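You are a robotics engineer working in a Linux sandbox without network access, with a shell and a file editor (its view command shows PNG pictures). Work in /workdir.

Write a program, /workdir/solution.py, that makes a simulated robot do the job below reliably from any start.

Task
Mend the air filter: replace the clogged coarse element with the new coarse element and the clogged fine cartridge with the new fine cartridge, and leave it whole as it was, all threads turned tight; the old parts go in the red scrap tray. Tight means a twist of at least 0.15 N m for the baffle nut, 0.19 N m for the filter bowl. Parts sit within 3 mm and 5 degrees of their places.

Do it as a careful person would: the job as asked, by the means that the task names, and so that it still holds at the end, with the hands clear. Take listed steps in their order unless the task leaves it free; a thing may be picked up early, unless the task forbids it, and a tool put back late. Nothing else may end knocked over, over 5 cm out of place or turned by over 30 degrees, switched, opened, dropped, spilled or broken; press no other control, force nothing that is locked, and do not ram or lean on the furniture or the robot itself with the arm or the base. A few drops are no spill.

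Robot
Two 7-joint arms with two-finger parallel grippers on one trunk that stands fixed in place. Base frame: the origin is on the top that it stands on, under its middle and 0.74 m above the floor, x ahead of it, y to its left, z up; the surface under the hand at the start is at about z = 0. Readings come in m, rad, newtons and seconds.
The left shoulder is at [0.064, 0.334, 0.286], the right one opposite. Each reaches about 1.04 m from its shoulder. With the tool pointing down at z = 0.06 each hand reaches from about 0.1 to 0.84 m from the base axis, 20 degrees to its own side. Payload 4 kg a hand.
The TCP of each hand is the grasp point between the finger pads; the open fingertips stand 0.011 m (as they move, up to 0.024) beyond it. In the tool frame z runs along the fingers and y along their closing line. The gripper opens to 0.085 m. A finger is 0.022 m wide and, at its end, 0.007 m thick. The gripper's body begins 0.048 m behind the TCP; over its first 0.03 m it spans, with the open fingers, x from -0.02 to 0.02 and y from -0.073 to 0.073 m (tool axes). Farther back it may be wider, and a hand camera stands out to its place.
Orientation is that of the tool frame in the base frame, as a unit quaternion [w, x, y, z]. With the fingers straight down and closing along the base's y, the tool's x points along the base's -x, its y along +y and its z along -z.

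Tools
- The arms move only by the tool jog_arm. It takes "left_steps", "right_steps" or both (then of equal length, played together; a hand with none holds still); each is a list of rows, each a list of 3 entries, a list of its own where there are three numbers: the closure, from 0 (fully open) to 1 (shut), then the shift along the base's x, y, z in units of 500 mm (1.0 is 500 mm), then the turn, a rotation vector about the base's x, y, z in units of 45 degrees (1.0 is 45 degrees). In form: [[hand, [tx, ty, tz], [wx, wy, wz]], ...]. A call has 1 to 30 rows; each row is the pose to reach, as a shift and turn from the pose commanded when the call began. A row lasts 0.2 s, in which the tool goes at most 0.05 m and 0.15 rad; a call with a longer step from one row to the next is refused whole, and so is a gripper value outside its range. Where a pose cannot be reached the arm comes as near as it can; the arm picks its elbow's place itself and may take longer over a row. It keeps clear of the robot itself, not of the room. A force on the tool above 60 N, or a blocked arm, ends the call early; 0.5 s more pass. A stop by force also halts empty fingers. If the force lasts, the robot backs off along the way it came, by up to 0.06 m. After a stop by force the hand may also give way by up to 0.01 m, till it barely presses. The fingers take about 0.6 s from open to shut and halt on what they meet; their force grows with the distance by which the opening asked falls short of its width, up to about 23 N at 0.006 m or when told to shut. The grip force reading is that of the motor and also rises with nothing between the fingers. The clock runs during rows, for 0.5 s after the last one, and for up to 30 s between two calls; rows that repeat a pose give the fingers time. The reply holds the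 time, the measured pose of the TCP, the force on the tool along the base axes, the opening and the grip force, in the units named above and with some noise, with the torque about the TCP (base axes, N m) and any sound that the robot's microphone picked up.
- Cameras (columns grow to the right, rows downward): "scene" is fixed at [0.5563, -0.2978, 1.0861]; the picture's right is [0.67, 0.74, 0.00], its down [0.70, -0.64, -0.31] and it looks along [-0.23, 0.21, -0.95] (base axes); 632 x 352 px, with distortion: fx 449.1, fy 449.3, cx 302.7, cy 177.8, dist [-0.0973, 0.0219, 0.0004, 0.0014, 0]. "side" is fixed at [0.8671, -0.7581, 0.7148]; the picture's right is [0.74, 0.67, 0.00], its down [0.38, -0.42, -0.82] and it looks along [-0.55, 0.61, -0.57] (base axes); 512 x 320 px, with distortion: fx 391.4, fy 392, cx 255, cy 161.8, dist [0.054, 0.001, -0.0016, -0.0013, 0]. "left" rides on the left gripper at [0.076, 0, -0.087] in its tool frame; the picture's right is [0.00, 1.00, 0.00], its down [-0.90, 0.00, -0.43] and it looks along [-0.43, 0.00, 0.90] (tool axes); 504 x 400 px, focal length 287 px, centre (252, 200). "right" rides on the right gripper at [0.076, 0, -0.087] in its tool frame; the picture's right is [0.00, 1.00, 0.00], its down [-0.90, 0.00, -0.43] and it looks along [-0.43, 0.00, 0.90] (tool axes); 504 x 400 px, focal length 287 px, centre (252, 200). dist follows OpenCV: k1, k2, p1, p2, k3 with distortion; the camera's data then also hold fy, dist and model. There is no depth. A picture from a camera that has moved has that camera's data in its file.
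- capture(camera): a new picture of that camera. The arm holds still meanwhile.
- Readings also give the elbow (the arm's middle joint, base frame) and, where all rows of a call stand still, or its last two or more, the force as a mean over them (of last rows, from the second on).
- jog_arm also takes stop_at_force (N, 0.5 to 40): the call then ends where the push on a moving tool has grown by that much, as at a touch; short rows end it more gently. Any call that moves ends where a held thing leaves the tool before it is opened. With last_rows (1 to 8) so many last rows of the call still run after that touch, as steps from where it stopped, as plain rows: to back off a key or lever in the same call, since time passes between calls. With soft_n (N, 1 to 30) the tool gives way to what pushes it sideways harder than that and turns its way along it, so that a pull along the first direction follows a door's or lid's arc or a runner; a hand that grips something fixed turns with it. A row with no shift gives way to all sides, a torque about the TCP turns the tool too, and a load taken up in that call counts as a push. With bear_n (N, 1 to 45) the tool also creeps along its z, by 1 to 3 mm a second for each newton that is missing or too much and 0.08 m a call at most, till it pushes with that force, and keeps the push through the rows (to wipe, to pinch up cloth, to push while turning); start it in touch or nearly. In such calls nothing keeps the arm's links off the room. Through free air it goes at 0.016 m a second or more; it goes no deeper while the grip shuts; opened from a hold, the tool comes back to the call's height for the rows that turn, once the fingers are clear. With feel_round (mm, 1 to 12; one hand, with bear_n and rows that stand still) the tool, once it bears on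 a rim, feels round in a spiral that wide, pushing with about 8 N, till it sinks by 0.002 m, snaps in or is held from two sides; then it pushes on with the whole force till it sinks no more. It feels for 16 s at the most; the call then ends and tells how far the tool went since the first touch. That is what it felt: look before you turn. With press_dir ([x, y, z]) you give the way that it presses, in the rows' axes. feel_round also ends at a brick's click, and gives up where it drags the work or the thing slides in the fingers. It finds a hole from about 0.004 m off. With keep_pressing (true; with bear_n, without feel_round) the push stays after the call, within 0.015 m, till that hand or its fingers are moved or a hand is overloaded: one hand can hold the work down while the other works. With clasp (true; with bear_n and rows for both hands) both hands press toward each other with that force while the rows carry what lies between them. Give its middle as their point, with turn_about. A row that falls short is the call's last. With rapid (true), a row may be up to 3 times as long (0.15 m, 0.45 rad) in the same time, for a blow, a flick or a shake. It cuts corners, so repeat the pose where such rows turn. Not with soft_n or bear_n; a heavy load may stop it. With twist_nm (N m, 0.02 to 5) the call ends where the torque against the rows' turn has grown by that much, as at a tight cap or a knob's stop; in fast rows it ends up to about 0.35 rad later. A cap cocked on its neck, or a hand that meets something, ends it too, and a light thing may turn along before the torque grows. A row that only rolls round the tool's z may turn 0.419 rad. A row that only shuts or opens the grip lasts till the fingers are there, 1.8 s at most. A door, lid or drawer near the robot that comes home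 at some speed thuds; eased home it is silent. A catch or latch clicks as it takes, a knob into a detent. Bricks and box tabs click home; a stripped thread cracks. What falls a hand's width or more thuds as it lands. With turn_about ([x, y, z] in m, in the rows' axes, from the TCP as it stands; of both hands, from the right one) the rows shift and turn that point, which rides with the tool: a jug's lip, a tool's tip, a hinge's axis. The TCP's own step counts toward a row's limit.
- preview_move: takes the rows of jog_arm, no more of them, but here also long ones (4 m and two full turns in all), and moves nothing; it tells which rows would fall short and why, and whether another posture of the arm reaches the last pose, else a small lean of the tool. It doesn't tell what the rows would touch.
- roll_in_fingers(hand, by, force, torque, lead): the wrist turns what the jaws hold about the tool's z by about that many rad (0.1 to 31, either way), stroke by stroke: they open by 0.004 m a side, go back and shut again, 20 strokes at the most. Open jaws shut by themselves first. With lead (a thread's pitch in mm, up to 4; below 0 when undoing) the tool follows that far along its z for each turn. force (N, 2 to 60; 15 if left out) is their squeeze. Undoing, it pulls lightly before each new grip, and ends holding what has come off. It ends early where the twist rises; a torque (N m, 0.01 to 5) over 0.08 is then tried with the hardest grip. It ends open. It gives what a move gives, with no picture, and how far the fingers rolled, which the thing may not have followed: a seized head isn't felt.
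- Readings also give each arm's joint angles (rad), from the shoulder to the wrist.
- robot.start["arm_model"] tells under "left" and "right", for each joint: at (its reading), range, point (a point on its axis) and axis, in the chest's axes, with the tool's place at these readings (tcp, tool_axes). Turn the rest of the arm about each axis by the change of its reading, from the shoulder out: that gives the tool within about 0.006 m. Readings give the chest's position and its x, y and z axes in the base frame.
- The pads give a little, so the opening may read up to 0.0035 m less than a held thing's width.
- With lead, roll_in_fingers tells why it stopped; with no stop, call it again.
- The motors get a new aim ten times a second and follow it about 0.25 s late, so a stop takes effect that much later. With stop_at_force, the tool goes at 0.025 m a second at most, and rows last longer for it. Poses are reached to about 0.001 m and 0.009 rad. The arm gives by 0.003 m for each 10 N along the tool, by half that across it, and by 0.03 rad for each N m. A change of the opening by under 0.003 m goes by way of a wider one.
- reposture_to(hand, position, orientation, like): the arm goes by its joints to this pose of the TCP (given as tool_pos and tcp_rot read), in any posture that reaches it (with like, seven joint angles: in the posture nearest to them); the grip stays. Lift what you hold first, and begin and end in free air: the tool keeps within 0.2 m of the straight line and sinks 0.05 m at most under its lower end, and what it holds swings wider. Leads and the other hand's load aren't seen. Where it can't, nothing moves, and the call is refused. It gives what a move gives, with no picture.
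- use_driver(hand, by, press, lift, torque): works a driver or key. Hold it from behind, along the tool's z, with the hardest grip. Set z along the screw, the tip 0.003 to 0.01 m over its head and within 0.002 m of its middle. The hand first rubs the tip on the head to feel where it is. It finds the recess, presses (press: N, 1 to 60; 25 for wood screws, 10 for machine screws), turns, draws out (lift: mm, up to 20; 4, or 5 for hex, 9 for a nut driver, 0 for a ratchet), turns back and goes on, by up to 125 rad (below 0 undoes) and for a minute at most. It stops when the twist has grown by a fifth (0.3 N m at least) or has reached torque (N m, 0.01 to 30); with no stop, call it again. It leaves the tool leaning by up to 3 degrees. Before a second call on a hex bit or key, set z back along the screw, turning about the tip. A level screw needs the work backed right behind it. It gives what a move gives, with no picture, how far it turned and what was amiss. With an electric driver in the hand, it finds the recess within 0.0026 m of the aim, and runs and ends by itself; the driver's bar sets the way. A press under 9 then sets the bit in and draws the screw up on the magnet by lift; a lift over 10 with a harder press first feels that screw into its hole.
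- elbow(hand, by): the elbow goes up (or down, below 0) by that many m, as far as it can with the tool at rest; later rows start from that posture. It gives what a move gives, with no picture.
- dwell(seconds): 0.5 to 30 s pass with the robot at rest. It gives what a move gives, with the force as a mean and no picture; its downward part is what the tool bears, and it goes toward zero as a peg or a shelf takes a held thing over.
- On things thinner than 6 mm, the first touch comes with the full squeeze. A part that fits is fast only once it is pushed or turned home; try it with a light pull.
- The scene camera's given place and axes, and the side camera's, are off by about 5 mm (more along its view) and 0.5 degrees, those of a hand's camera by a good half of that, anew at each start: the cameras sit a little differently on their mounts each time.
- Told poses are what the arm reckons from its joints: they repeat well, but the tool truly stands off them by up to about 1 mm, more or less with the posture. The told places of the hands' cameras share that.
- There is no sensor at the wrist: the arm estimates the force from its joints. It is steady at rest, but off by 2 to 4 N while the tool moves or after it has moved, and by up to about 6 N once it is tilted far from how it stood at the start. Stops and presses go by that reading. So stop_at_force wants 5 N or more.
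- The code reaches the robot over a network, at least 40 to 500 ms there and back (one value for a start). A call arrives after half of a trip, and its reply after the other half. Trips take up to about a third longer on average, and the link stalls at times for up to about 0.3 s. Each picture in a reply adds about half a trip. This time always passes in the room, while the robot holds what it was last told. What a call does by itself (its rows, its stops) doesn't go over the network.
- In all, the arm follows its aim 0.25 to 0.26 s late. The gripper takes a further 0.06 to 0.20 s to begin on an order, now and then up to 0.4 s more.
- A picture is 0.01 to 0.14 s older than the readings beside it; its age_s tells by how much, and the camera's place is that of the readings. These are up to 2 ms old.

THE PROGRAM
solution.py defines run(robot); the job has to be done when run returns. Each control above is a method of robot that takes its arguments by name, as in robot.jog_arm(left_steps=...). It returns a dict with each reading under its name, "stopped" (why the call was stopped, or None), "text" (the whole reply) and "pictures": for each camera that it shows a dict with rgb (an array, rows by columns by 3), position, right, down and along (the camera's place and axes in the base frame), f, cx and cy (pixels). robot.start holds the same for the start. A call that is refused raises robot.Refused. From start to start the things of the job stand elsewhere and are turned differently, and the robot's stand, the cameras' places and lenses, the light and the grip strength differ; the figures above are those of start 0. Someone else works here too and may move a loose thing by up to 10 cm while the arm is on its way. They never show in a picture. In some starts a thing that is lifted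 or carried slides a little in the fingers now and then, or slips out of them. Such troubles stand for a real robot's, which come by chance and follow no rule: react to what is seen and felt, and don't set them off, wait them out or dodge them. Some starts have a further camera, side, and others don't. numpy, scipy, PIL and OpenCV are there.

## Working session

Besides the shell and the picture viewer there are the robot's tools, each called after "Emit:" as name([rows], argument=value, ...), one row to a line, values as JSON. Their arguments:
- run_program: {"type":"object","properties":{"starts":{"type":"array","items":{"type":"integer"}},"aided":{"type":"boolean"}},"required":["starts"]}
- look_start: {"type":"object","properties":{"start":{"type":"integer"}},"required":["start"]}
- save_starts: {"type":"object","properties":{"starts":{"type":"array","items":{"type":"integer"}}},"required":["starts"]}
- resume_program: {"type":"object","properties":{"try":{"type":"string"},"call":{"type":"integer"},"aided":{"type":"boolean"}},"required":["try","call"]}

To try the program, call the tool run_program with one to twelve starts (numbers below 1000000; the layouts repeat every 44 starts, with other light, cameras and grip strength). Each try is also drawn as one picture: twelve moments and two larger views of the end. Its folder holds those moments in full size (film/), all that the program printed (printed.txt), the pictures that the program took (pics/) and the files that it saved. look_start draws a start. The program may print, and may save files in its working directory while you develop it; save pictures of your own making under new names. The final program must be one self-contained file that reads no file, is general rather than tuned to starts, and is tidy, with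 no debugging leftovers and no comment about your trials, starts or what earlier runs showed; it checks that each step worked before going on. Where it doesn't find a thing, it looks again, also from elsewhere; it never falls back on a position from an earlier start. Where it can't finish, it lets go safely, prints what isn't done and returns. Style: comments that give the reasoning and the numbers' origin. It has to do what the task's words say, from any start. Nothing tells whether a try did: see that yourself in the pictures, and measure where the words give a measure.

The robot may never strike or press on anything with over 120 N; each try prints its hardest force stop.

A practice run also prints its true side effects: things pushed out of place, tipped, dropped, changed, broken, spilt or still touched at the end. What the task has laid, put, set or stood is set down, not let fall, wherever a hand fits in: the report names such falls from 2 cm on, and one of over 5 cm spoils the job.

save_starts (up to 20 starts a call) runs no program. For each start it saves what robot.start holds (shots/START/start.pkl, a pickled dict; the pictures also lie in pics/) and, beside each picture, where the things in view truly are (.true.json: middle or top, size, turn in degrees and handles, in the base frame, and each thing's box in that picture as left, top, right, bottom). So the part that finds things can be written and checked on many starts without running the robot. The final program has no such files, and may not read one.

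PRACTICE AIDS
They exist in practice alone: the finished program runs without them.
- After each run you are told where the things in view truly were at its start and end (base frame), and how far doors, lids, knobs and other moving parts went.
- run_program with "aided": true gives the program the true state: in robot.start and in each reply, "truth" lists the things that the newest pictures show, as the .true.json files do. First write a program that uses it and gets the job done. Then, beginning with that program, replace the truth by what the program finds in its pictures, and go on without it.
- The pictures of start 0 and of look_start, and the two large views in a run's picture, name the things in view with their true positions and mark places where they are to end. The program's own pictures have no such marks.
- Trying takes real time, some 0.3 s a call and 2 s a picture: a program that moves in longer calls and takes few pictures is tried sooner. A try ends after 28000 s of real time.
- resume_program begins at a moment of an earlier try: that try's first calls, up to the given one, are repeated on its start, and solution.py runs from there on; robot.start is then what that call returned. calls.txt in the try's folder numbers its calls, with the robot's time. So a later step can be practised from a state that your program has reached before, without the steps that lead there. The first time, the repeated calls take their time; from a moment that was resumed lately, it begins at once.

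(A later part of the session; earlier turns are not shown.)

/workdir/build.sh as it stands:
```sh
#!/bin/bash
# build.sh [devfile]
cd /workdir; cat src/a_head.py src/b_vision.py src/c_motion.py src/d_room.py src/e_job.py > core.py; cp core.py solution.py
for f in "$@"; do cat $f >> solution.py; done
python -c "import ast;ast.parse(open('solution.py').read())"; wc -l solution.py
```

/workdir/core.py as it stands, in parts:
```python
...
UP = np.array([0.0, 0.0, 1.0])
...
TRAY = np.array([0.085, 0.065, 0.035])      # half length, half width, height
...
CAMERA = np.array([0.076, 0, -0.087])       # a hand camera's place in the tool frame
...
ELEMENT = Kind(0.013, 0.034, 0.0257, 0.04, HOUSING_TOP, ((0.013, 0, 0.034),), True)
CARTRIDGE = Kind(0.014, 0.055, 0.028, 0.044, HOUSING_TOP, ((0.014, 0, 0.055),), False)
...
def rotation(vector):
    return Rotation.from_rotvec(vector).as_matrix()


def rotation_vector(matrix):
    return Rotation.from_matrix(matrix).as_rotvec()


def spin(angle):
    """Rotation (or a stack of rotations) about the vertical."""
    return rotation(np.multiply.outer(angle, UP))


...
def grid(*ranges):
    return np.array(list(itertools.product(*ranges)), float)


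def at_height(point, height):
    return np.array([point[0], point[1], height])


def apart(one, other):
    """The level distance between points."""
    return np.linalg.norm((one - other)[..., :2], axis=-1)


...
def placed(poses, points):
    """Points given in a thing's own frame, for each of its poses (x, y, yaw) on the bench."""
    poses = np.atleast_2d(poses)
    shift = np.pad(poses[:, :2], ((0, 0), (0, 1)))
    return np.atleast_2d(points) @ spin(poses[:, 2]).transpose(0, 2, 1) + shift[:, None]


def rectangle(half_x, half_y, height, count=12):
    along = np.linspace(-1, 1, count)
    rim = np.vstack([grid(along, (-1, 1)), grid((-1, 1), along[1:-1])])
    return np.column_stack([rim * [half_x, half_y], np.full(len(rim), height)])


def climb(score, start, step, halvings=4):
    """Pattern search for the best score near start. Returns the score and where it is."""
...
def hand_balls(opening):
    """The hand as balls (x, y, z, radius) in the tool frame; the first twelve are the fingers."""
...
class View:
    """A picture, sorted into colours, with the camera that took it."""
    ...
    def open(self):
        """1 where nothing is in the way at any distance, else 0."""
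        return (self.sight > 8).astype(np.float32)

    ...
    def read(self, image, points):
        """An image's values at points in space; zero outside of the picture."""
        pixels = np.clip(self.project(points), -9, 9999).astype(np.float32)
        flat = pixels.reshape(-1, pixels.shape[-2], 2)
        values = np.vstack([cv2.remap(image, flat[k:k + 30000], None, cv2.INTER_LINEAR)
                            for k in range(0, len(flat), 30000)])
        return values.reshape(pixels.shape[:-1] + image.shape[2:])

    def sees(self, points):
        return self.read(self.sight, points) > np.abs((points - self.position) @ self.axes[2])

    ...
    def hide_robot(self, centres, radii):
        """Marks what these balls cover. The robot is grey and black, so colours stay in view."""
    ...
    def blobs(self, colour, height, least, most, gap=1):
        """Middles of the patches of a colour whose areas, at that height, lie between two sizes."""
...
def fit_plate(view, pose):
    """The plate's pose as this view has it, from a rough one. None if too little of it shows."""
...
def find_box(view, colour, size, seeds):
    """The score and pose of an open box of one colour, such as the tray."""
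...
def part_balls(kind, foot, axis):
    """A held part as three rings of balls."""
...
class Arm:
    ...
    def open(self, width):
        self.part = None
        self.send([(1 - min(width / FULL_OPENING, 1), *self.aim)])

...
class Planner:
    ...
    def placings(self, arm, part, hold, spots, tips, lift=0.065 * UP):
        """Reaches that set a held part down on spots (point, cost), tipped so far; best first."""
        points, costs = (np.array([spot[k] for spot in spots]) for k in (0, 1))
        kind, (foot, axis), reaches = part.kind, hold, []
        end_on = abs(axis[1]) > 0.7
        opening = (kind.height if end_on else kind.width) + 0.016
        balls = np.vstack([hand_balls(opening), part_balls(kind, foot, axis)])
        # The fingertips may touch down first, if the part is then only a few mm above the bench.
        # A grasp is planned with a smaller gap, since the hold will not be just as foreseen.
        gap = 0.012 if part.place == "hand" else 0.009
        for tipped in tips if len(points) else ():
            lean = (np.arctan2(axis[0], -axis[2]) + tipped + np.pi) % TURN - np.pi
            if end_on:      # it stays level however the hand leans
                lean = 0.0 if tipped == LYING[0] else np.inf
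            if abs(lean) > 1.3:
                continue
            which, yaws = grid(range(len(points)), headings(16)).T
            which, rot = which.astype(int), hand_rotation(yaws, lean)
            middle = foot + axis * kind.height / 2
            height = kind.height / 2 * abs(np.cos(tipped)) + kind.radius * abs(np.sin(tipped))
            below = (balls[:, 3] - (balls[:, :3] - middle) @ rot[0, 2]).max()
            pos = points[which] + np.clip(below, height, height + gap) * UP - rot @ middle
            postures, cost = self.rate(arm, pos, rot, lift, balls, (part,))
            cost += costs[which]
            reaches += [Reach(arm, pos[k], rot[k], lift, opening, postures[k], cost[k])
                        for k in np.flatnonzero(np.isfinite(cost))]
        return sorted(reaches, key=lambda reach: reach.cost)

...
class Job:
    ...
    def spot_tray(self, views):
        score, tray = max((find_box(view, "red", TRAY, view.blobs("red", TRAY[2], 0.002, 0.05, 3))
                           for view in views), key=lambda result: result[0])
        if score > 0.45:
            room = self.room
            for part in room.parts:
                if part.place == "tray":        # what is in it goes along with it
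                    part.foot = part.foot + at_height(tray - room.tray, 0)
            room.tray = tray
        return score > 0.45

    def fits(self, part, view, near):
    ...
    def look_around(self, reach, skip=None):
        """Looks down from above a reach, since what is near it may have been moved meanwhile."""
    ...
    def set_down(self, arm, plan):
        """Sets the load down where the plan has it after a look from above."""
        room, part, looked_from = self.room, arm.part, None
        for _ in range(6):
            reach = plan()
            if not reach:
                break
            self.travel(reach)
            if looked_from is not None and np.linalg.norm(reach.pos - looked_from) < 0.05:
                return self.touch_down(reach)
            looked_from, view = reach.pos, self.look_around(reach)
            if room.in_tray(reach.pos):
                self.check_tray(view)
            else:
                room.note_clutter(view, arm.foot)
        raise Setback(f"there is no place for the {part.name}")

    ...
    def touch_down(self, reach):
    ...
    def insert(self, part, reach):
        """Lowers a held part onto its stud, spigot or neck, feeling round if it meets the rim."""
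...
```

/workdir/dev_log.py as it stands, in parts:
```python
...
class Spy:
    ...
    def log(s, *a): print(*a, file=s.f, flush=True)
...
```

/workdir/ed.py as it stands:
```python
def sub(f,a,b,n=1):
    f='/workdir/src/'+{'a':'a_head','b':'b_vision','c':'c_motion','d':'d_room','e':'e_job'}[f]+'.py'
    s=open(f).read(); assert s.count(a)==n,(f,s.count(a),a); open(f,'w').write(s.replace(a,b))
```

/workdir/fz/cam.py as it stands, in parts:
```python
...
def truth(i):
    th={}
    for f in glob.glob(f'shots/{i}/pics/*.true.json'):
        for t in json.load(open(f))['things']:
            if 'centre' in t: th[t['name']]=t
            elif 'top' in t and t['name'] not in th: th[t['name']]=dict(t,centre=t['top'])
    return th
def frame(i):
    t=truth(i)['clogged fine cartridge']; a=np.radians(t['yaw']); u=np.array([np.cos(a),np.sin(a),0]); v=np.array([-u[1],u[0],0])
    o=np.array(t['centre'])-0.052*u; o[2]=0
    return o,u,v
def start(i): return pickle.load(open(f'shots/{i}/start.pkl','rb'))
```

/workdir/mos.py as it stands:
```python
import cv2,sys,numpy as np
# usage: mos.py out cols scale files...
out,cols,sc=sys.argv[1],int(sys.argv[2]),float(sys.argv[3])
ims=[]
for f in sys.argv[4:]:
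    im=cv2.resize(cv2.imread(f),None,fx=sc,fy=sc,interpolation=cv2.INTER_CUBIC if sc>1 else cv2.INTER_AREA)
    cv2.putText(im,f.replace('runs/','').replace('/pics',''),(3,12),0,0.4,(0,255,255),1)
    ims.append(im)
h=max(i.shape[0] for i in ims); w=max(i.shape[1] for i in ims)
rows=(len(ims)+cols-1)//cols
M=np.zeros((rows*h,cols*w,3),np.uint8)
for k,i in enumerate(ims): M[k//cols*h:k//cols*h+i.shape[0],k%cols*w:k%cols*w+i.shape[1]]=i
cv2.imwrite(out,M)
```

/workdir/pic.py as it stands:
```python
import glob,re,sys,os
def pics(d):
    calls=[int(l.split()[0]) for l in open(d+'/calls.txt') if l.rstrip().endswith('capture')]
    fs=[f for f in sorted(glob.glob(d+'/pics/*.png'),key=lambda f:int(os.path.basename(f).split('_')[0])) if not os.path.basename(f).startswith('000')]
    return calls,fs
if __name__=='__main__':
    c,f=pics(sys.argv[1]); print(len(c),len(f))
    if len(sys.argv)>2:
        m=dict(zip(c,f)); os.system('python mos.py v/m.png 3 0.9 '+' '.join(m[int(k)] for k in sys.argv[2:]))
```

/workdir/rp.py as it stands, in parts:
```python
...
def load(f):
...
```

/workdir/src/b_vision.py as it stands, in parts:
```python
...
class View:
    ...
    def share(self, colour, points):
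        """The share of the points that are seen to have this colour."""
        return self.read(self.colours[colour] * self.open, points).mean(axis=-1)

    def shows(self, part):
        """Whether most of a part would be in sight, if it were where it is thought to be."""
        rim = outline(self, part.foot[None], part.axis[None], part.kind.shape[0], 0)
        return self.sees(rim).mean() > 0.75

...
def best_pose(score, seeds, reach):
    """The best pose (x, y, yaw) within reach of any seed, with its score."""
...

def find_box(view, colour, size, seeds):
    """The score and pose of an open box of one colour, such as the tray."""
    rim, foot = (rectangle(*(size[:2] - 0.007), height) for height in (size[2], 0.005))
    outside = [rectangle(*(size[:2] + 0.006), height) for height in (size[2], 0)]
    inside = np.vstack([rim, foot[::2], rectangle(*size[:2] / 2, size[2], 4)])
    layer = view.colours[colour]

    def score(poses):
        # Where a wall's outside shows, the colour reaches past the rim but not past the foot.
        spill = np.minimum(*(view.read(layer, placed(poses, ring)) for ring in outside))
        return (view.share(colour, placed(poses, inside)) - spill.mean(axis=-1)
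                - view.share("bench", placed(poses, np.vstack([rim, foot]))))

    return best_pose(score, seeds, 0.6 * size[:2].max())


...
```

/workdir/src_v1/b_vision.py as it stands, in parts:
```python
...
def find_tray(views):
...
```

```bash
cd /workdir && cat rp.py | cut -c1-200; cat t_leaf.py | cut -c1-200 | head -30; python pic.py runs/048_start3068 198 228 233; head -c 600 runs/048_start3074/calls.txt; ls runs/048_start3074 runs/048_start3074/pics | head -30
```

```text
"""replay of spot samples"""
import os; os.environ['OMP_NUM_THREADS']='1'; os.environ['OPENBLAS_NUM_THREADS']='1'
import pickle,glob,sys,numpy as np,cam,core
from core import *
cv2.setNumThreads(1)
NAMES = {'new element': 'new coarse element', 'new cartridge': 'new fine cartridge', 'clogged element': 'clogged coarse element', 'clogged cartridge': 'clogged fine cartridge', 'baffle nut': 'baffle n
class R:
    def __init__(s,i): s.start=cam.start(i)
_jobs={}
def load(f):
    d=pickle.load(open(f,'rb')); lay=int(f.split('start')[1].split('/')[0])%44
    job=Job(R(lay)); room=job.room
    for k,v in d['room'].items(): setattr(room,k,v)
    room.coarse.centre,room.fine.centre=d['centres']
    for p,q in zip(room.parts,d['parts']):
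        for k,v in q.items(): setattr(p,k,v)
    part=next(p for p in room.parts if p.name==d['part'])
    job.choose_arms() if '--arms' in sys.argv else None
    view=View(d['picture']); view.position=d['position']; view.sight=d['sight'].astype(np.float32); view.sight[view.sight==0]=7
    part.misses.clear()
    if d['camera'] in('left','right'):
        import re
        op=0.085
        for l in open(os.path.dirname(f)+'/log.txt'):
            m=re.match(r' *(\d+) .* %s(:\w+)? p\(.* o(0\.\d+)'%d['camera'][0],l)
            if m and int(m.group(1))<=d['call']: op=float(m.group(3))
        rot=view.axes.T@np.array([[0,1,0],[-0.9,0,-0.43],[-0.43,0,0.9]])/1; rot=rotation(rotation_vector(rot)); pos=view.position-rot@CAMERA
        b=hand_balls(op); b=b[b[:,2]>-0.08]; old=view.sight; view.sight=np.full_like(old,9); view.hide_robot(b[:,:3]@rot.T+pos,b[:,3]*1.55); view.sight=np.minimum(old,view.sight)
    name=NAMES.get(part.name,'filter bowl'); ts=[t for t in d['truth'] if t['name']==name and 'centre' in t]
    if name=='filter bowl':
        o=room.fine_bowl if part is room.coarse_bowl else room.coarse_bowl
        ts=[t for t in ts if o.foot is None or np.linalg.norm(o.middle-t['centre'])>0.03]
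    return job,part,view,d,(ts[0] if ts else None)
def visible(view,t):
    if not t or t['centre'][2]<-0.1: return False
    c=np.array(t['centre']); p=view.project(c); h,w=view.sight.shape
    return bool(15<p[0]<w-15 and 15<p[1]<h-15 and view.sees(c+0.012*grid((-1,1),(-1,1),[0])).all())
def one(f):
    job,part,view,d,t=load(f); vis=visible(view,t)
    fits=list(job.fits(part,view,bool(d['near']))); best=max(fits,key=lambda x:x[0],default=(0,None,None))
    mid=lambda x:x[1]+x[2]*part.kind.height/2
    good=max([x[0] for x in fits if t and np.linalg.norm((mid(x)-t['centre'])[:2])<0.02],default=-1)
    if best[0]>=0.6: res='TP' if t and np.linalg.norm((mid(best)-t['centre'])[:2])<0.02 else 'FP'
    else: res='FN' if vis else 'TN'
    return f,d['camera'],d['call'],part.name,res,round(float(best[0]),2),round(float(good),2),t and t['centre'],t and t.get('tilt'),vis,None if best[1] is None else mid(best).round(3).tolist()
def files(pat='runs/0*'):
    fs=sorted(glob.glob(pat+'/spot_*.pkl'))
    return [f for f in fs if int(f[-7:-4])<30 or int(f[-7:-4])%3==0]
if __name__=='__main__':
    import multiprocessing,collections
    with multiprocessing.Pool(2) as P: res=P.map(one,files(sys.argv[1] if len(sys.argv)>1 else 'runs/0*'))
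    pickle.dump(res,open('/tmp/rp.pkl','wb'))
    c=collections.defaultdict(collections.Counter)
    for r in res: c[(r[3].split()[-1] if 'bowl' in r[3] else r[3], 'hand' if r[1] in('left','right') else 'fixed')][r[4]]+=1
    for k in sorted(c): print(k,dict(c[k]))
    for cam in ('hand','fixed'):
        r=[x for x in res if (x[1] in('left','right'))==(cam=='hand')]
        for k in ('TP','FP','FN'):
            if any(x[4]==k for x in r): print(cam,k,'best',np.percentile([x[5] for x in r if x[4]==k],(5,25,50,75,95)).round(2),'good',np.percentile([x[6] for x in r if x[4]==k],(5,25,50,75,95)).round
import glob,re,sys,numpy as np,cam
T={}
for i in range(48):
    t=cam.truth(i).get('filter leaflet')
    if t: T[i%44]=t
print(len(T))
for f in sorted(glob.glob('runs/0[234]*/log.txt')):
    lay=int(f.split('start')[1].split('/')[0])%44
    if lay not in T: continue
    t=T[lay]; a=np.radians(t['yaw']); edge=np.array(t['centre'][:2])-0.09*np.array([-np.sin(a),np.cos(a)]); out=[]
    for l in open(f):
        m=re.search(r'ROOM.*leaf (None|\[([^\]]*)\])',l)
        if m:
            if m.group(1)=='None': out.append((999,999)); continue
            p=np.array(m.group(2).split(),float); out.append((int(1000*np.linalg.norm(p[:2]-edge)),int(np.degrees((p[2]-a+np.pi)%(2*np.pi)-np.pi))))
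    if out and max(o[0] for o in out)>28: print(f,lay,out)
    n=globals().get('n',0)+bool(out)
print(n,'logs')
R=[];TR=[];B=[]
for f in sorted(glob.glob('runs/0[234]*/log.txt')):
    lay=int(f.split('start')[1].split('/')[0])%44
    if lay not in T: continue
    t=T[lay]; a=np.radians(t['yaw']); n=np.array([-np.sin(a),np.cos(a)]); edge=np.array(t['centre'][:2])-0.09*n
    rows=[(np.array(m.group(1).split(),float),np.array(m.group(2).split(),float)) for l in open(f) for m in [re.search(r'ROOM plate \[([^\]]*)\].*leaf \[([^\]]*)\]',l)] if m]
    if len(rows)>=2:
        (p0,l0),(p1,l1)=rows[:2]; R.append([np.r_[(x-edge)@n,(x-edge)@[n[1],-n[0]]] for x in (l0[:2],l1[:2],l0[:2]+p1[:2]-p0[:2])])
R=1000*np.array(R); print(len(R))
for k,name in enumerate(('first','second','first+shift')): print(name,np.percentile(R[:,k],[0,5,50,95,100],axis=0).T.round())
24 24
1 0.1 s capture
2 0.4 s capture
3 0.7 s capture
4 0.9 s capture
5 6.3 s jog_arm
6 9.2 s jog_arm
7 14.0 s reposture_to
8 18.8 s reposture_to
9 19.7 s jog_arm
10 19.8 s capture
11 20.1 s capture
12 20.3 s capture
13 22.6 s reposture_to
14 23.4 s jog_arm
15 27.3 s jog_arm
16 29.1 s jog_arm
17 33.5 s jog_arm
18 37.9 s jog_arm
19 41.4 s jog_arm
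20 48.7 s jog_arm
21 56.2 s jog_arm
22 63.7 s jog_arm
23 71.2 s jog_arm
24 74.8 s jog_arm
25 77.4 s reposture_to
26 79.7 s reposture_to
27 81.2 s reposture_to
28 82.0 s jog_arm
29 82.2 s capture
30 84.5 s reposture_to
31 86.3 s reposture_to
32 88.3 s reposturuns/048_start3074:
calls.txt
film
film.png
log.txt
pics
printed.txt
solution.py

runs/048_start3074/pics:
000_left.json
000_left.png
000_right.json
000_right.png
000_scene.json
000_scene.png
000_side.json
000_side.png
001_scene.json
001_scene.png
002_right.json
002_right.png
003_left.json
003_left.png
004_side.json
004_side.png
013_scene.json
013_scene.png
014_side.json
014_side.png
```

View /workdir/v/m.png

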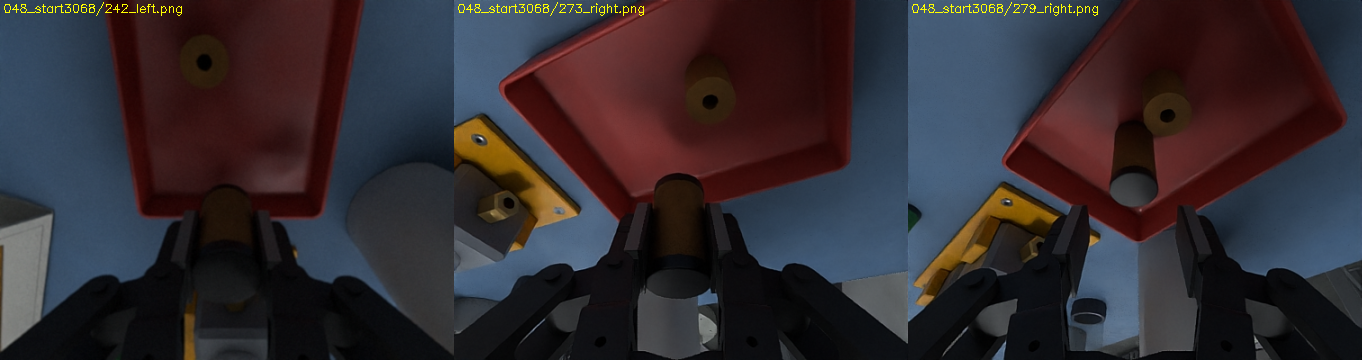

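```bash
cd /workdir && cat runs/048_start3068/pics/242_left.json | cut -c1-400; cat > t_tray.py <<'EOF'
import os; os.environ['OMP_NUM_THREADS']='1'; os.environ['OPENBLAS_NUM_THREADS']='1'
import glob,re,sys,json,pickle,numpy as np,cam,core
from core import *
from pic import pics
from PIL import Image
cv2.setNumThreads(1)
def picture(f):
    d=json.load(open(f[:-4]+'.json')); d['rgb']=np.array(Image.open(f).convert('RGB')); return d
def samples():
    out=[]
    for f in sorted(glob.glob('runs/0[34]*/log.txt')):
        d=os.path.dirname(f); lay=int(f.split('start')[1].split('/')[0])%44
        o,u,v=cam.frame(lay); t=cam.truth(lay).get('red scrap tray')
        tray=np.r_[(o+0.26*u+0.005*v)[:2],np.arctan2(u[1],u[0])]
        try: c,fs=pics(d)
        except Exception: continue
        if len(c)!=len(fs): continue
        m=dict(zip(c,fs)); last=None; step=''
        for l in open(f):
            if l.startswith('STEP'): step=l
            k=re.match(r' *(\d+) .* [lr](:\w+)? p\(([^)]*)\).* o(0\.\d+)',l)
            if k: last=np.array(k.group(3).split(),float),float(k.group(4))
            k=re.match(r' *(\d+) .*capture<look<look_around<set_down',l)
            if k and 'scrap' in step and int(k.group(1)) in m and (np.abs(((last[0]-at_height(tray,0))@spin(tray[2]))[:2])<TRAY[:2]).all():
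                out.append((m[int(k.group(1))],tray,last[1],'cartridge' in step))
    return out
def view_of(s):
    f,tray,op,cart=s; view=View(picture(f))
    rot=view.axes.T@np.array([[0,1,0],[-0.9,0,-0.43],[-0.43,0,0.9]]); rot=rotation(rotation_vector(rot)); pos=view.position-rot@CAMERA
    kind=CARTRIDGE if cart else ELEMENT
    b=np.vstack([hand_balls(op),part_balls(kind,np.array([0,0,kind.grip]),-UP)]); b=b[b[:,2]>-0.08]; view.hide_robot(b[:,:3]@rot.T+pos,b[:,3]*1.55)
    return view
def err(pose,tray):
    if pose is None: return (999,999,99)
    e=(at_height(pose-tray,0)@spin(tray[2]))[:2]*1000
    return (*e,np.degrees((pose[2]-tray[2]+np.pi/2)%np.pi-np.pi/2))
def one(s):
    view=view_of(s)
    score,pose=(find_tray(view) if 'find_tray' in globals() else find_box(view,'red',TRAY,view.blobs('red',TRAY[2],0.002,0.05,3)))
    return (score,*err(pose,s[1]))
if __name__=='__main__':
    import multiprocessing
    S=samples(); print(len(S))
    with multiprocessing.Pool(2) as P: R=np.array(P.map(one,S))
    pickle.dump((S,R),open('/tmp/tray.pkl','wb'))
    np.set_printoptions(suppress=True,linewidth=150)
    print('score',np.percentile(R[:,0],(0,1,5,25,50,100)).round(2)); ok=R[:,0]>0.45; print('accepted',ok.sum())
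    for k,n in ((1,'du'),(2,'dv'),(3,'dyaw')): print(n,np.percentile(R[ok,k],(0,1,5,25,50,75,95,99,100)).round(1))
    for k in np.argsort(-np.hypot(R[:,1],R[:,2])*ok)[:8]: print(S[k][0],R[k].round(2))
EOF
./build.sh >/dev/null; time python t_tray.py
```

```text
{"position": [0.2084, -0.448, 0.1892], "right": [-1.0, -0.0019, 0.002], "down": [-0.0008, 0.9043, 0.427], "along": [-0.0025, 0.427, -0.9043], "f": 287.3, "cx": 252.0, "cy": 200.0, "age_s": 0.046}
119
score [0.47 0.5  0.55 0.63 0.72 0.87]
accepted 119
du [-34.4 -33.2  -7.6  -3.5  -0.7   2.7   6.4   7.9  10. ]
dv [-7.8 -6.2 -5.2 -1.9  0.4  3.1  5.1  7.2  7.4]
dyaw [-5.8 -4.  -3.2 -1.3 -0.3  0.5  1.9  2.2  2.6]
runs/048_start3068/pics/242_left.png [  0.61 -34.4    1.21  -0.29]
runs/030_start32/pics/089_left.png [  0.62 -34.36   0.42  -0.14]
runs/031_start2204/pics/118_left.png [  0.68 -28.17   7.37  -1.43]
runs/045_start3056/pics/213_right.png [ 0.6  10.04 -0.16 -0.83]
runs/031_start2203/pics/281_left.png [ 0.69  7.73 -6.22 -0.29]
runs/045_start3048/pics/257_right.png [ 0.61 -8.57  4.14  0.17]
runs/046_start3051/pics/232_right.png [ 0.67 -6.63  6.65 -0.26]
runs/046_start3051/pics/105_right.png [ 0.69 -6.69  5.42 -0.43]
real	0m8.861s
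user	0m12.712s
sys	0m1.949s
```

```bash
cd /workdir && cat > tidy2.py <<'EOF'
import sys; sys.path.insert(0,'/workdir')
from ed import sub
sub('b','''def leaflet_face(across, up):''','''def find_tray(view):
    """The tray's score and pose, or None.

    If an end of it is out of sight, its colour draws the fit toward what shows; its outline does not.
    """
    score, pose = find_box(view, "red", TRAY, view.blobs("red", TRAY[2], 0.002, 0.05, 3))
    if score < 0.45:
        return None
    band = max(0.002, 1.5 * np.linalg.norm(at_height(pose, 0) - view.position) / view.focal[0])
    rings = [rectangle(*(TRAY[:2] + grow), height, 24)
             for grow, height in ((-band, TRAY[2]), (band, TRAY[2]), (band, 0))]

    def edge(poses):
        rim, above, below = (view.read(view.colours["red"], placed(poses, ring)) for ring in rings)
        shown = view.sees(placed(poses, rings[1])) & view.sees(placed(poses, rings[0]))
        return ((rim - np.minimum(above, below)) * shown).mean(axis=-1)

    around = np.arange(-0.04, 0.041, 0.004)
    poses = pose + grid(around, around, [0])
    return score, climb(edge, poses[np.argmax(edge(poses))], (0.003, 0.003, 0.03), 3)[1]


def leaflet_face(across, up):''')
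EOF
python tidy2.py && ./build.sh >/dev/null && sed -i "s/(find_tray(view) if 'find_tray' in globals() else/(find_tray(view) or (0,None) if 'find_tray' in globals() else/" t_tray.py && time python t_tray.py; cat > t_tray2.py <<'EOF'
from t_tray import *
class R:
    def __init__(s,i): s.start=cam.start(i)
def one(i):
    job=Job(R(i)); o,u,v=cam.frame(i); tray=np.r_[(o+0.26*u+0.005*v)[:2],np.arctan2(u[1],u[0])]; out=[]
    for n,p in job.robot.start['pictures'].items():
        view=job.view(n,p)
        if n in job.fixed:
            fit=fit_plate(view,np.r_[o[:2],tray[2]])
            if fit is not None: view.position+=at_height(np.r_[o[:2],0]-fit,0)
        a=find_box(view,'red',TRAY,view.blobs('red',TRAY[2],0.002,0.05,3)); b=find_tray(view)
        if b: out.append((i,('scene','side','left','right').index(n),a[0],*err(a[1],tray),*err(b[1],tray)))
    return out
import multiprocessing
with multiprocessing.Pool(2) as P: A=np.array(sum(P.map(one,sorted(int(x) for x in os.listdir('shots'))),[]))
np.set_printoptions(suppress=True,linewidth=150)
for c in range(4):
    B=A[A[:,1]==c]
    if len(B): print(c,len(B),'old',np.percentile(np.hypot(B[:,3],B[:,4]),(50,90,100)).round(1),np.abs(B[:,5]).max().round(1),'new',np.percentile(np.hypot(B[:,6],B[:,7]),(50,90,100)).round(1),np.abs(B[:,8]).max().round(1))
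print(A[np.argsort(-np.hypot(A[:,6],A[:,7]))[:6]].round(1))
EOF
time python t_tray2.py
```

```text
119
score [0.47 0.5  0.55 0.63 0.72 0.87]
accepted 119
du [-42.4 -30.5  -5.6  -2.2   0.5   2.2   4.8  11.9  26.9]
dv [-4.7 -3.9 -3.1 -1.1  0.3  1.6  3.6  4.6  4.9]
dyaw [-1.5 -1.3 -1.  -0.3  0.   0.4  0.9  1.2  1.6]
runs/030_start32/pics/089_left.png [  0.62 -42.36   0.05   0.07]
runs/031_start2204/pics/118_left.png [  0.68 -35.04   2.99   0.07]
runs/048_start3077/pics/102_left.png [ 0.75 26.94  0.43  0.36]
runs/045_start3054/pics/103_left.png [ 0.75 13.    0.91  0.07]
runs/047_start3063/pics/240_right.png [ 0.55 -9.88  4.13 -1.  ]
runs/048_start3076/pics/211_right.png [ 0.58 -7.44  0.8  -0.64]
runs/045_start3056/pics/100_right.png [ 0.79  6.68  2.89 -1.48]
runs/048_start3070/pics/236_right.png [0.64 5.95 3.95 0.31]
0 45 old [2.8 5.2 7.3] 2.1 new [2.7 5.2 6.3] 2.2
1 45 old [ 6.1 13.3 14.9] 3.7 new [ 5.5 13.7 18.2] 3.3
2 22 old [ 5.2  8.6 11.6] 3.7 new [ 4.5  6.3 14.1] 2.1
3 36 old [ 4.6  8.8 10.5] 4.0 new [ 4.1  8.3 11.8] 2.1
[[ 21.    1.    0.8  -1.7   8.    3.7 -17.1   6.1   3.3]
 [ 34.    1.    0.6  -5.1   6.6   1.5 -17.1  -2.6   1.8]
 [ 35.    1.    0.9   6.  -13.5   0.    7.5 -12.5  -3. ]
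 [ 43.    1.    0.6   7.3  11.1  -1.9   8.7  11.5  -1.9]
 [ 22.    2.    1.  -11.6  -0.2   1.1 -14.1   0.9  -0.1]
 [  4.    1.    0.9  14.5   0.3   0.4  13.8   0.3   0.2]]
real	0m9.952s
user	0m16.155s
sys	0m1.684s

real	0m17.988s
user	0m31.072s
sys	0m1.610s
```

```bash
cd /workdir && python mos.py v/m.png 4 0.7 runs/030_start32/pics/089_left.png runs/031_start2204/pics/118_left.png runs/048_start3077/pics/102_left.png runs/045_start3054/pics/103_left.png
```

```text
(no output)
```

View /workdir/v/m.png

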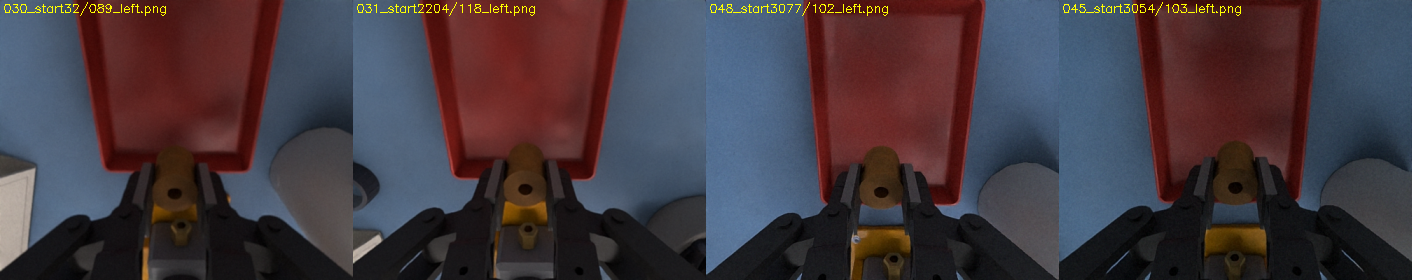

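```bash
cd /workdir && python - <<'EOF'
import sys,re; sys.path.insert(0,'/workdir')
s=open('src/b_vision.py').read()
a=s.index('def find_tray'); b=s.index('def leaflet_face')
s=s[:a]+'''def find_tray(view):
    """The tray's score and pose, or None.

    Where an end of it is out of sight, its colour draws the fit toward what shows. So the fit is
    then moved to where least speaks against it: bench inside of its rim, or red outside.
    """
    score, pose = find_box(view, "red", TRAY, view.blobs("red", TRAY[2], 0.002, 0.05, 3))
    if score < 0.45:
        return None
    rim, foot = (rectangle(*TRAY[:2], height, 24) for height in (TRAY[2], 0))

    def agreement(poses):
        above, below = (view.read(view.colours["red"], placed(poses, ring)) for ring in (rim, foot))
        spill = np.minimum(above, below).mean(axis=-1)
        return -spill - view.share("bench", placed(poses, rim * (0.97, 0.97, 1)))

    around = np.arange(-0.04, 0.041, 0.004)
    poses = pose + grid(around, around, [0])
    return score, climb(agreement, poses[np.argmax(agreement(poses))], (0.003, 0.003, 0.03), 3)[1]


'''+s[b:]
open('src/b_vision.py','w').write(s)
EOF
./build.sh >/dev/null; python t_tray.py; python t_tray2.py
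```

```text
119
score [0.47 0.5  0.55 0.63 0.72 0.87]
accepted 119
du [-59.1 -41.7  -5.   -2.    0.3   3.   48.5  54.1  58.8]
dv [-58.2 -53.4 -36.1  -1.7  -0.1   1.9  32.2  47.8  58.4]
dyaw [-6.2 -5.  -1.5 -0.4 -0.1  0.2  1.2  2.   3.5]
runs/048_start3079/pics/100_left.png [  0.81  46.49 -58.15   3.51]
runs/047_start3066/pics/102_left.png [  0.82  47.67 -54.32   2.1 ]
runs/031_start2201/pics/091_left.png [  0.81  45.22 -49.03   0.19]
runs/044_start3040/pics/207_right.png [  0.72 -59.07   3.39  -0.76]
runs/044_start3039/pics/097_left.png [ 0.81 58.85  1.51 -1.72]
runs/030_start32/pics/132_left.png [ 0.87 -3.05 58.41  0.79]
runs/045_start3057/pics/097_right.png [  0.72 -26.36  48.82  -0.24]
runs/048_start3068/pics/273_right.png [  0.79 -45.06  31.7   -6.2 ]
0 45 old [2.8 5.2 7.3] 2.1 new [  3.7   6.  111.2] 23.0
1 45 old [ 6.1 13.3 14.9] 3.7 new [ 6.9 14.8 83.4] 2.4
2 22 old [ 5.2  8.6 11.6] 3.7 new [ 4.   7.1 10.8] 1.1
3 36 old [ 4.6  8.8 10.5] 4.0 new [ 4.5 26.5 61.2] 2.9
[[   7.     0.     0.9    4.2   -0.3    0.9  -31.2 -106.7  -23. ]
 [  16.     1.     0.9    3.2    4.8    0.     2.5   83.4    2.4]
 [  24.     0.     1.     4.4   -2.5   -1.7   67.3   -4.8   -2.8]
 [  40.     3.     0.5    3.5    0.     0.    43.5  -43.     0. ]
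 [  15.     3.     0.5    3.4   -0.4   -0.1   43.4  -40.4   -0.1]
 [  19.     3.     0.5    0.2    6.2    0.   -39.8  -36.8    0. ]]
```

```bash
cd /workdir && python - <<'EOF'
s=open('src/b_vision.py').read()
a=s.index('def find_tray'); b=s.index('def leaflet_face')
s=s[:a]+'''def find_tray(view):
    """The tray's score and pose, or None.

    Where an end of it is out of sight, its colour draws the fit toward what shows. So the fit is
    refined mainly by what speaks against it: bench inside of its rim, or red outside.
    """
    score, pose = find_box(view, "red", TRAY, view.blobs("red", TRAY[2], 0.002, 0.05, 3))
    if score < 0.45:
        return None
    inside = rectangle(*TRAY[:2] - BAND, TRAY[2], 24)
    outside = [rectangle(*TRAY[:2] + BAND, height, 24) for height in (TRAY[2], 0)]

    def agreement(poses):
        spill = np.minimum(*(view.read(view.colours["red"], placed(poses, ring)) for ring in outside))
        rim = placed(poses, inside)
        return WEIGHT * view.share("red", rim) - view.share("bench", rim) - spill.mean(axis=-1)

    around = np.arange(-0.04, 0.041, 0.004)
    poses = pose + grid(around, around, [0])
    return score, climb(agreement, poses[np.argmax(agreement(poses))], (0.003, 0.003, 0.03), 3)[1]


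'''+s[b:]
open('src/b_vision.py','w').write(s)
EOF
for cfg in "0.002 0.3" "0.002 0.5" "0.003 0.3" "0.0015 0.15"; do set -- $cfg; ./build.sh >/dev/null; echo "BAND=$1;WEIGHT=$2" >> core.py; echo "== $cfg"; python t_tray.py | sed -n 4,10p; python t_tray2.py | head -4; done
```

```text
== 0.002 0.3
du [-41.1  -9.5  -4.3  -2.    0.1   1.7   4.1  38.8  58.9]
dv [-4.  -3.9 -2.8 -1.6  0.1  1.6  3.1  4.8 32.7]
dyaw [-2.1 -1.3 -0.7 -0.3 -0.   0.2  0.7  1.   2.1]
runs/048_start3070/pics/108_right.png [ 0.79 58.86  2.81  0.38]
runs/030_start29/pics/088_right.png [ 0.82 45.79  1.31  0.17]
runs/044_start3040/pics/207_right.png [  0.72 -41.07   3.76  -1.41]
runs/031_start2232/pics/115_left.png [ 0.81  0.85 32.73 -0.5 ]
0 45 old [2.8 5.2 7.3] 2.1 new [2.4 4.6 5.9] 1.0
1 45 old [ 6.1 13.3 14.9] 3.7 new [ 5.5 12.5 14.6] 1.4
2 22 old [ 5.2  8.6 11.6] 3.7 new [ 4.3  6.6 12.7] 0.9
3 36 old [ 4.6  8.8 10.5] 4.0 new [ 4.2  7.7 10.7] 1.2
== 0.002 0.5
du [-41.1 -28.4  -5.1  -2.3   0.1   1.6   3.7   5.4   7. ]
dv [-4.  -3.9 -2.9 -1.5  0.1  1.7  3.3  4.8 34.6]
dyaw [-1.5 -1.1 -0.7 -0.3 -0.   0.2  0.7  1.9  2.6]
runs/044_start3040/pics/207_right.png [  0.72 -41.07   3.76  -1.19]
runs/031_start2232/pics/115_left.png [ 0.81  0.48 34.6   0.14]
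runs/031_start2204/pics/118_left.png [  0.68 -32.54   2.62   0.07]
runs/047_start3063/pics/240_right.png [ 0.55 -9.51  2.25  0.93]
0 45 old [2.8 5.2 7.3] 2.1 new [2.7 4.8 6.4] 1.2
1 45 old [ 6.1 13.3 14.9] 3.7 new [ 4.8 12.2 13.6] 1.6
2 22 old [ 5.2  8.6 11.6] 3.7 new [ 4.6  6.6 12.7] 0.9
3 36 old [ 4.6  8.8 10.5] 4.0 new [ 4.5  8.2 11.3] 1.4
== 0.003 0.3
du [-7.6 -6.3 -4.5 -2.2 -0.2  1.7  4.4  5.2  6.3]
dv [-4.3 -4.1 -3.  -1.6 -0.2  1.6  3.4  4.1  5.4]
dyaw [-1.9 -1.4 -1.1 -0.4 -0.   0.2  0.7  0.9  2.7]
runs/047_start3063/pics/240_right.png [ 0.55 -7.63  1.88  0.07]
runs/045_start3048/pics/257_right.png [ 0.61 -5.32  4.14 -0.04]
runs/045_start3048/pics/100_right.png [ 0.82 -6.34 -1.7  -0.26]
runs/048_start3076/pics/211_right.png [ 0.58 -6.32 -1.45 -0.43]
0 45 old [2.8 5.2 7.3] 2.1 new [2.4 4.6 5.9] 1.2
1 45 old [ 6.1 13.3 14.9] 3.7 new [ 5.2 13.  14.7] 1.8
2 22 old [ 5.2  8.6 11.6] 3.7 new [ 4.7  6.1 13.5] 1.4
3 36 old [ 4.6  8.8 10.5] 4.0 new [ 4.2  7.7 11.7] 1.9
== 0.0015 0.15
du [-47.8  -7.   -4.6  -1.7   0.4   2.2  45.1  49.5  54. ]
dv [-4.  -3.9 -2.9 -1.1  0.2  1.6  3.5  5.7 35.8]
dyaw [-1.7 -0.8 -0.6 -0.3  0.   0.2  0.6  2.   2.3]
runs/044_start3037/pics/096_left.png [ 0.81 53.96  1.51  0.72]
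runs/030_start29/pics/088_right.png [ 0.82 49.92  1.31  0.6 ]
runs/044_start3040/pics/207_right.png [  0.72 -47.82   3.39  -0.55]
runs/048_start3079/pics/100_left.png [ 0.81 47.62  0.97 -0.36]
0 45 old [2.8 5.2 7.3] 2.1 new [2.6 4.6 5.9] 0.9
1 45 old [ 6.1 13.3 14.9] 3.7 new [ 6.1 12.8 15.4] 1.4
2 22 old [ 5.2  8.6 11.6] 3.7 new [ 4.3  6.7 12.3] 1.0
3 36 old [ 4.6  8.8 10.5] 4.0 new [ 4.2  7.2 10.3] 1.2
```

```bash
cd /workdir && for cfg in "0.004 0.3" "0.004 0.2" "0.004 0.4" "0.005 0.3" "0.003 0.2" "0.003 0.4"; do set -- $cfg; ./build.sh >/dev/null; echo "BAND=$1;WEIGHT=$2" >> core.py; echo "== $cfg"; python t_tray.py | sed -n 4,6p; done
```

```text
== 0.004 0.3
du [-8.  -6.6 -5.5 -2.5 -0.4  1.   4.2  6.   6.7]
dv [-4.5 -3.8 -3.3 -1.6  0.1  1.9  3.8  4.4  4.8]
dyaw [-2.1 -1.7 -1.3 -0.4 -0.   0.3  0.9  1.7  2.1]
== 0.004 0.2
du [-8.  -6.6 -5.5 -2.5 -0.5  1.1  4.1  6.   6.7]
dv [-4.5 -3.9 -3.4 -1.4  0.   1.9  3.8  4.4  4.8]
dyaw [-2.1 -1.9 -1.3 -0.5 -0.   0.3  0.9  1.7  2.1]
== 0.004 0.4
du [-8.  -6.6 -5.5 -2.5 -0.4  0.9  4.1  6.   6.7]
dv [-4.5 -3.8 -3.3 -1.6  0.1  2.   3.9  4.6  4.8]
dyaw [-2.3 -1.7 -1.3 -0.3 -0.   0.3  0.9  1.8  2.1]
== 0.005 0.3
du [-7.5 -7.1 -5.8 -3.4 -1.2  1.   5.4  7.   7.7]
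dv [-6.3 -5.7 -4.2 -2.1 -0.1  2.1  4.4  5.7  6. ]
dyaw [-3.8 -3.5 -2.3 -0.6 -0.1  0.4  1.3  2.4  3.7]
== 0.003 0.2
du [-7.6 -6.2 -4.3 -2.1 -0.   1.7  4.4  5.8 45.7]
dv [-4.3 -4.1 -3.  -1.5 -0.1  1.7  3.4  4.2  5.4]
dyaw [-2.2 -1.8 -1.2 -0.4 -0.   0.2  0.7  1.   1.6]
== 0.003 0.4
du [-7.6 -6.3 -4.5 -2.1 -0.2  1.7  4.2  4.9  6.3]
dv [-4.3 -4.1 -2.9 -1.5 -0.2  1.5  3.2  4.   5.4]
dyaw [-1.9 -1.7 -1.1 -0.4 -0.   0.2  0.8  2.1  2.5]
```

```bash
cd /workdir && python - <<'EOF'
import sys; sys.path.insert(0,'/workdir')
from ed import sub
s=open('src/b_vision.py').read()
a=s.index('def find_box'); b=s.index('def leaflet_face')
s=s[:a]+'''def spill(view, colour, size, margin, poses):
    """How much of a box's colour shows just outside of it.

    Where a wall's outside shows, the colour reaches past the rim, but not past the foot as well.
    """
    rings = (placed(poses, rectangle(*(size[:2] + margin), height)) for height in (size[2], 0))
    return np.minimum(*(view.read(view.colours[colour], ring) for ring in rings)).mean(axis=-1)


def find_box(view, colour, size, seeds):
    """The score and pose of an open box of one colour."""
    rim, foot = (rectangle(*(size[:2] - 0.007), height) for height in (size[2], 0.005))
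    inside = np.vstack([rim, foot[::2], rectangle(*size[:2] / 2, size[2], 4)])

    def score(poses):
        return (view.share(colour, placed(poses, inside)) - spill(view, colour, size, 0.006, poses)
                - view.share("bench", placed(poses, np.vstack([rim, foot]))))

    return best_pose(score, seeds, 0.6 * size[:2].max())


def find_tray(view):
    """The tray's score and pose; None for the pose if it does not show.

    Where an end of it is out of sight, its colour draws the fit toward what does show. So the fit
    is refined mainly by what speaks against it: bench inside of its rim, or red outside.
    """
    def agreement(poses):
        rim = placed(poses, rectangle(*(TRAY[:2] - 0.004), TRAY[2], 24))
        return (0.3 * view.share("red", rim) - view.share("bench", rim)
                - spill(view, "red", TRAY, 0.004, poses))

    score, pose = find_box(view, "red", TRAY, view.blobs("red", TRAY[2], 0.002, 0.05, 3))
    if score < 0.45:
        return score, None
    around = np.arange(-0.04, 0.041, 0.004)
    poses = pose + grid(around, around, [0])
    return score, climb(agreement, poses[np.argmax(agreement(poses))], (0.003, 0.003, 0.03), 3)[1]


'''+s[b:]
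open('src/b_vision.py','w').write(s)
sub('e','''        score, tray = max((find_box(view, "red", TRAY, view.blobs("red", TRAY[2], 0.002, 0.05, 3))
                           for view in views), key=lambda result: result[0])
        if score > 0.45:
            room = self.room
            for part in room.parts:
                if part.place == "tray":        # what is in it goes along with it
                    part.foot = part.foot + at_height(tray - room.tray, 0)
            room.tray = tray
        return score > 0.45
''','''        room, tray = self.room, max(map(find_tray, views), key=lambda result: result[0])[1]
        if tray is None:
            return False
        for part in room.parts:
            if part.place == "tray":        # what is in it goes along with it
                part.foot = part.foot + at_height(tray - room.tray, 0)
        room.tray = tray
        return True
''')
sub('e','''        room, part, looked_from = self.room, arm.part, None
''','''        room, part, looks = self.room, arm.part, []
''')
sub('e','''            if looked_from is not None and np.linalg.norm(reach.pos - looked_from) < 0.05:
                return self.touch_down(reach)
            looked_from, view = reach.pos, self.look_around(reach)
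''','''            if any(apart(reach.pos, pos) < 0.05 for pos in looks):
                return self.touch_down(reach)
            looks, view = looks + [reach.pos], self.look_around(reach)
''')
sub('d','''            cost += costs[which]
''','''            # Of two spots that are about as good, the hand keeps to the one that it is above.
            cost += costs[which] + 0.3 * (apart(pos, arm.pos) > 0.05)
''')
EOF
./build.sh; python t_tray.py | sed -n 4,8p; sed -i 's/if b: out/if b[1] is not None: out/' t_tray2.py; python t_tray2.py | head -4; grep -n "room.tray = None\|self.room.tray = None" src/*.py
```

```text
2301 solution.py
du [-8.  -6.6 -4.9 -2.6 -0.4  1.2  4.2  6.3  6.7]
dv [-4.6 -4.4 -3.3 -1.6  0.1  1.7  3.8  4.6  4.8]
dyaw [-2.6 -2.3 -1.5 -0.5 -0.1  0.3  1.   2.3  3.3]
runs/047_start3063/pics/240_right.png [ 0.55 -8.01  1.13  0.29]
runs/045_start3054/pics/229_left.png [ 0.74  5.57  4.56 -0.14]
0 45 old [2.8 5.2 7.3] 2.1 new [2.7 5.5 6.5] 1.4
1 45 old [ 6.1 13.3 14.9] 3.7 new [ 5.2 13.2 14.2] 1.8
2 22 old [ 5.2  8.6 11.6] 3.7 new [ 4.8  7.  14.3] 1.9
3 36 old [ 4.6  8.8 10.5] 4.0 new [ 4.4  7.8 12.1] 2.0
src/e_job.py:317:            self.room.tray = None
```

```bash
cd /workdir && python - <<'EOF'
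import sys; sys.path.insert(0,'/workdir')
from ed import sub
sub('e','''            if part.place == "tray":        # what is in it goes along with it
''','''            if part.place == "tray" and room.tray is not None:      # it goes along with the tray
''')
EOF
./build.sh && timeout 500 python mock.py '[0,1,16,32,38]' 2>&1 | grep -v "^Both" | cut -c1-120; ./build.sh dev_log.py
```

```text
2301 solution.py
== 0 t 812 calls 251 cpu 14 q3 1.15 rep 22 ['right', 'right'] [ 1. 11.  0.] (True, 'bench', 'bench', True, 0.51, [[-0.6,
== 1 t 924 calls 285 cpu 15 q3 0.74 rep 40 ['left', 'left'] [ 2.  9. -0.] (True, 'bench', 'bench', True, 0.62, [[-0.6, -
== 16 t 921 calls 300 cpu 12 q3 0.88 rep 20 ['left', 'left'] [ 1.  4. -1.] (True, 'bench', 'bench', True, 0.62, [[-0.61,
== 32 t 762 calls 236 cpu 12 q3 0.82 rep 17 ['left', 'left'] [-0.  6. -0.] (True, 'bench', 'bench', True, 0.71, [[-0.56,
== 38 t 783 calls 238 cpu 11 q3 0.86 rep 25 ['right', 'right'] [ 2. -2. -1.] (True, 'bench', 'bench', True, 0.58, [[-0.5
2360 solution.py
```

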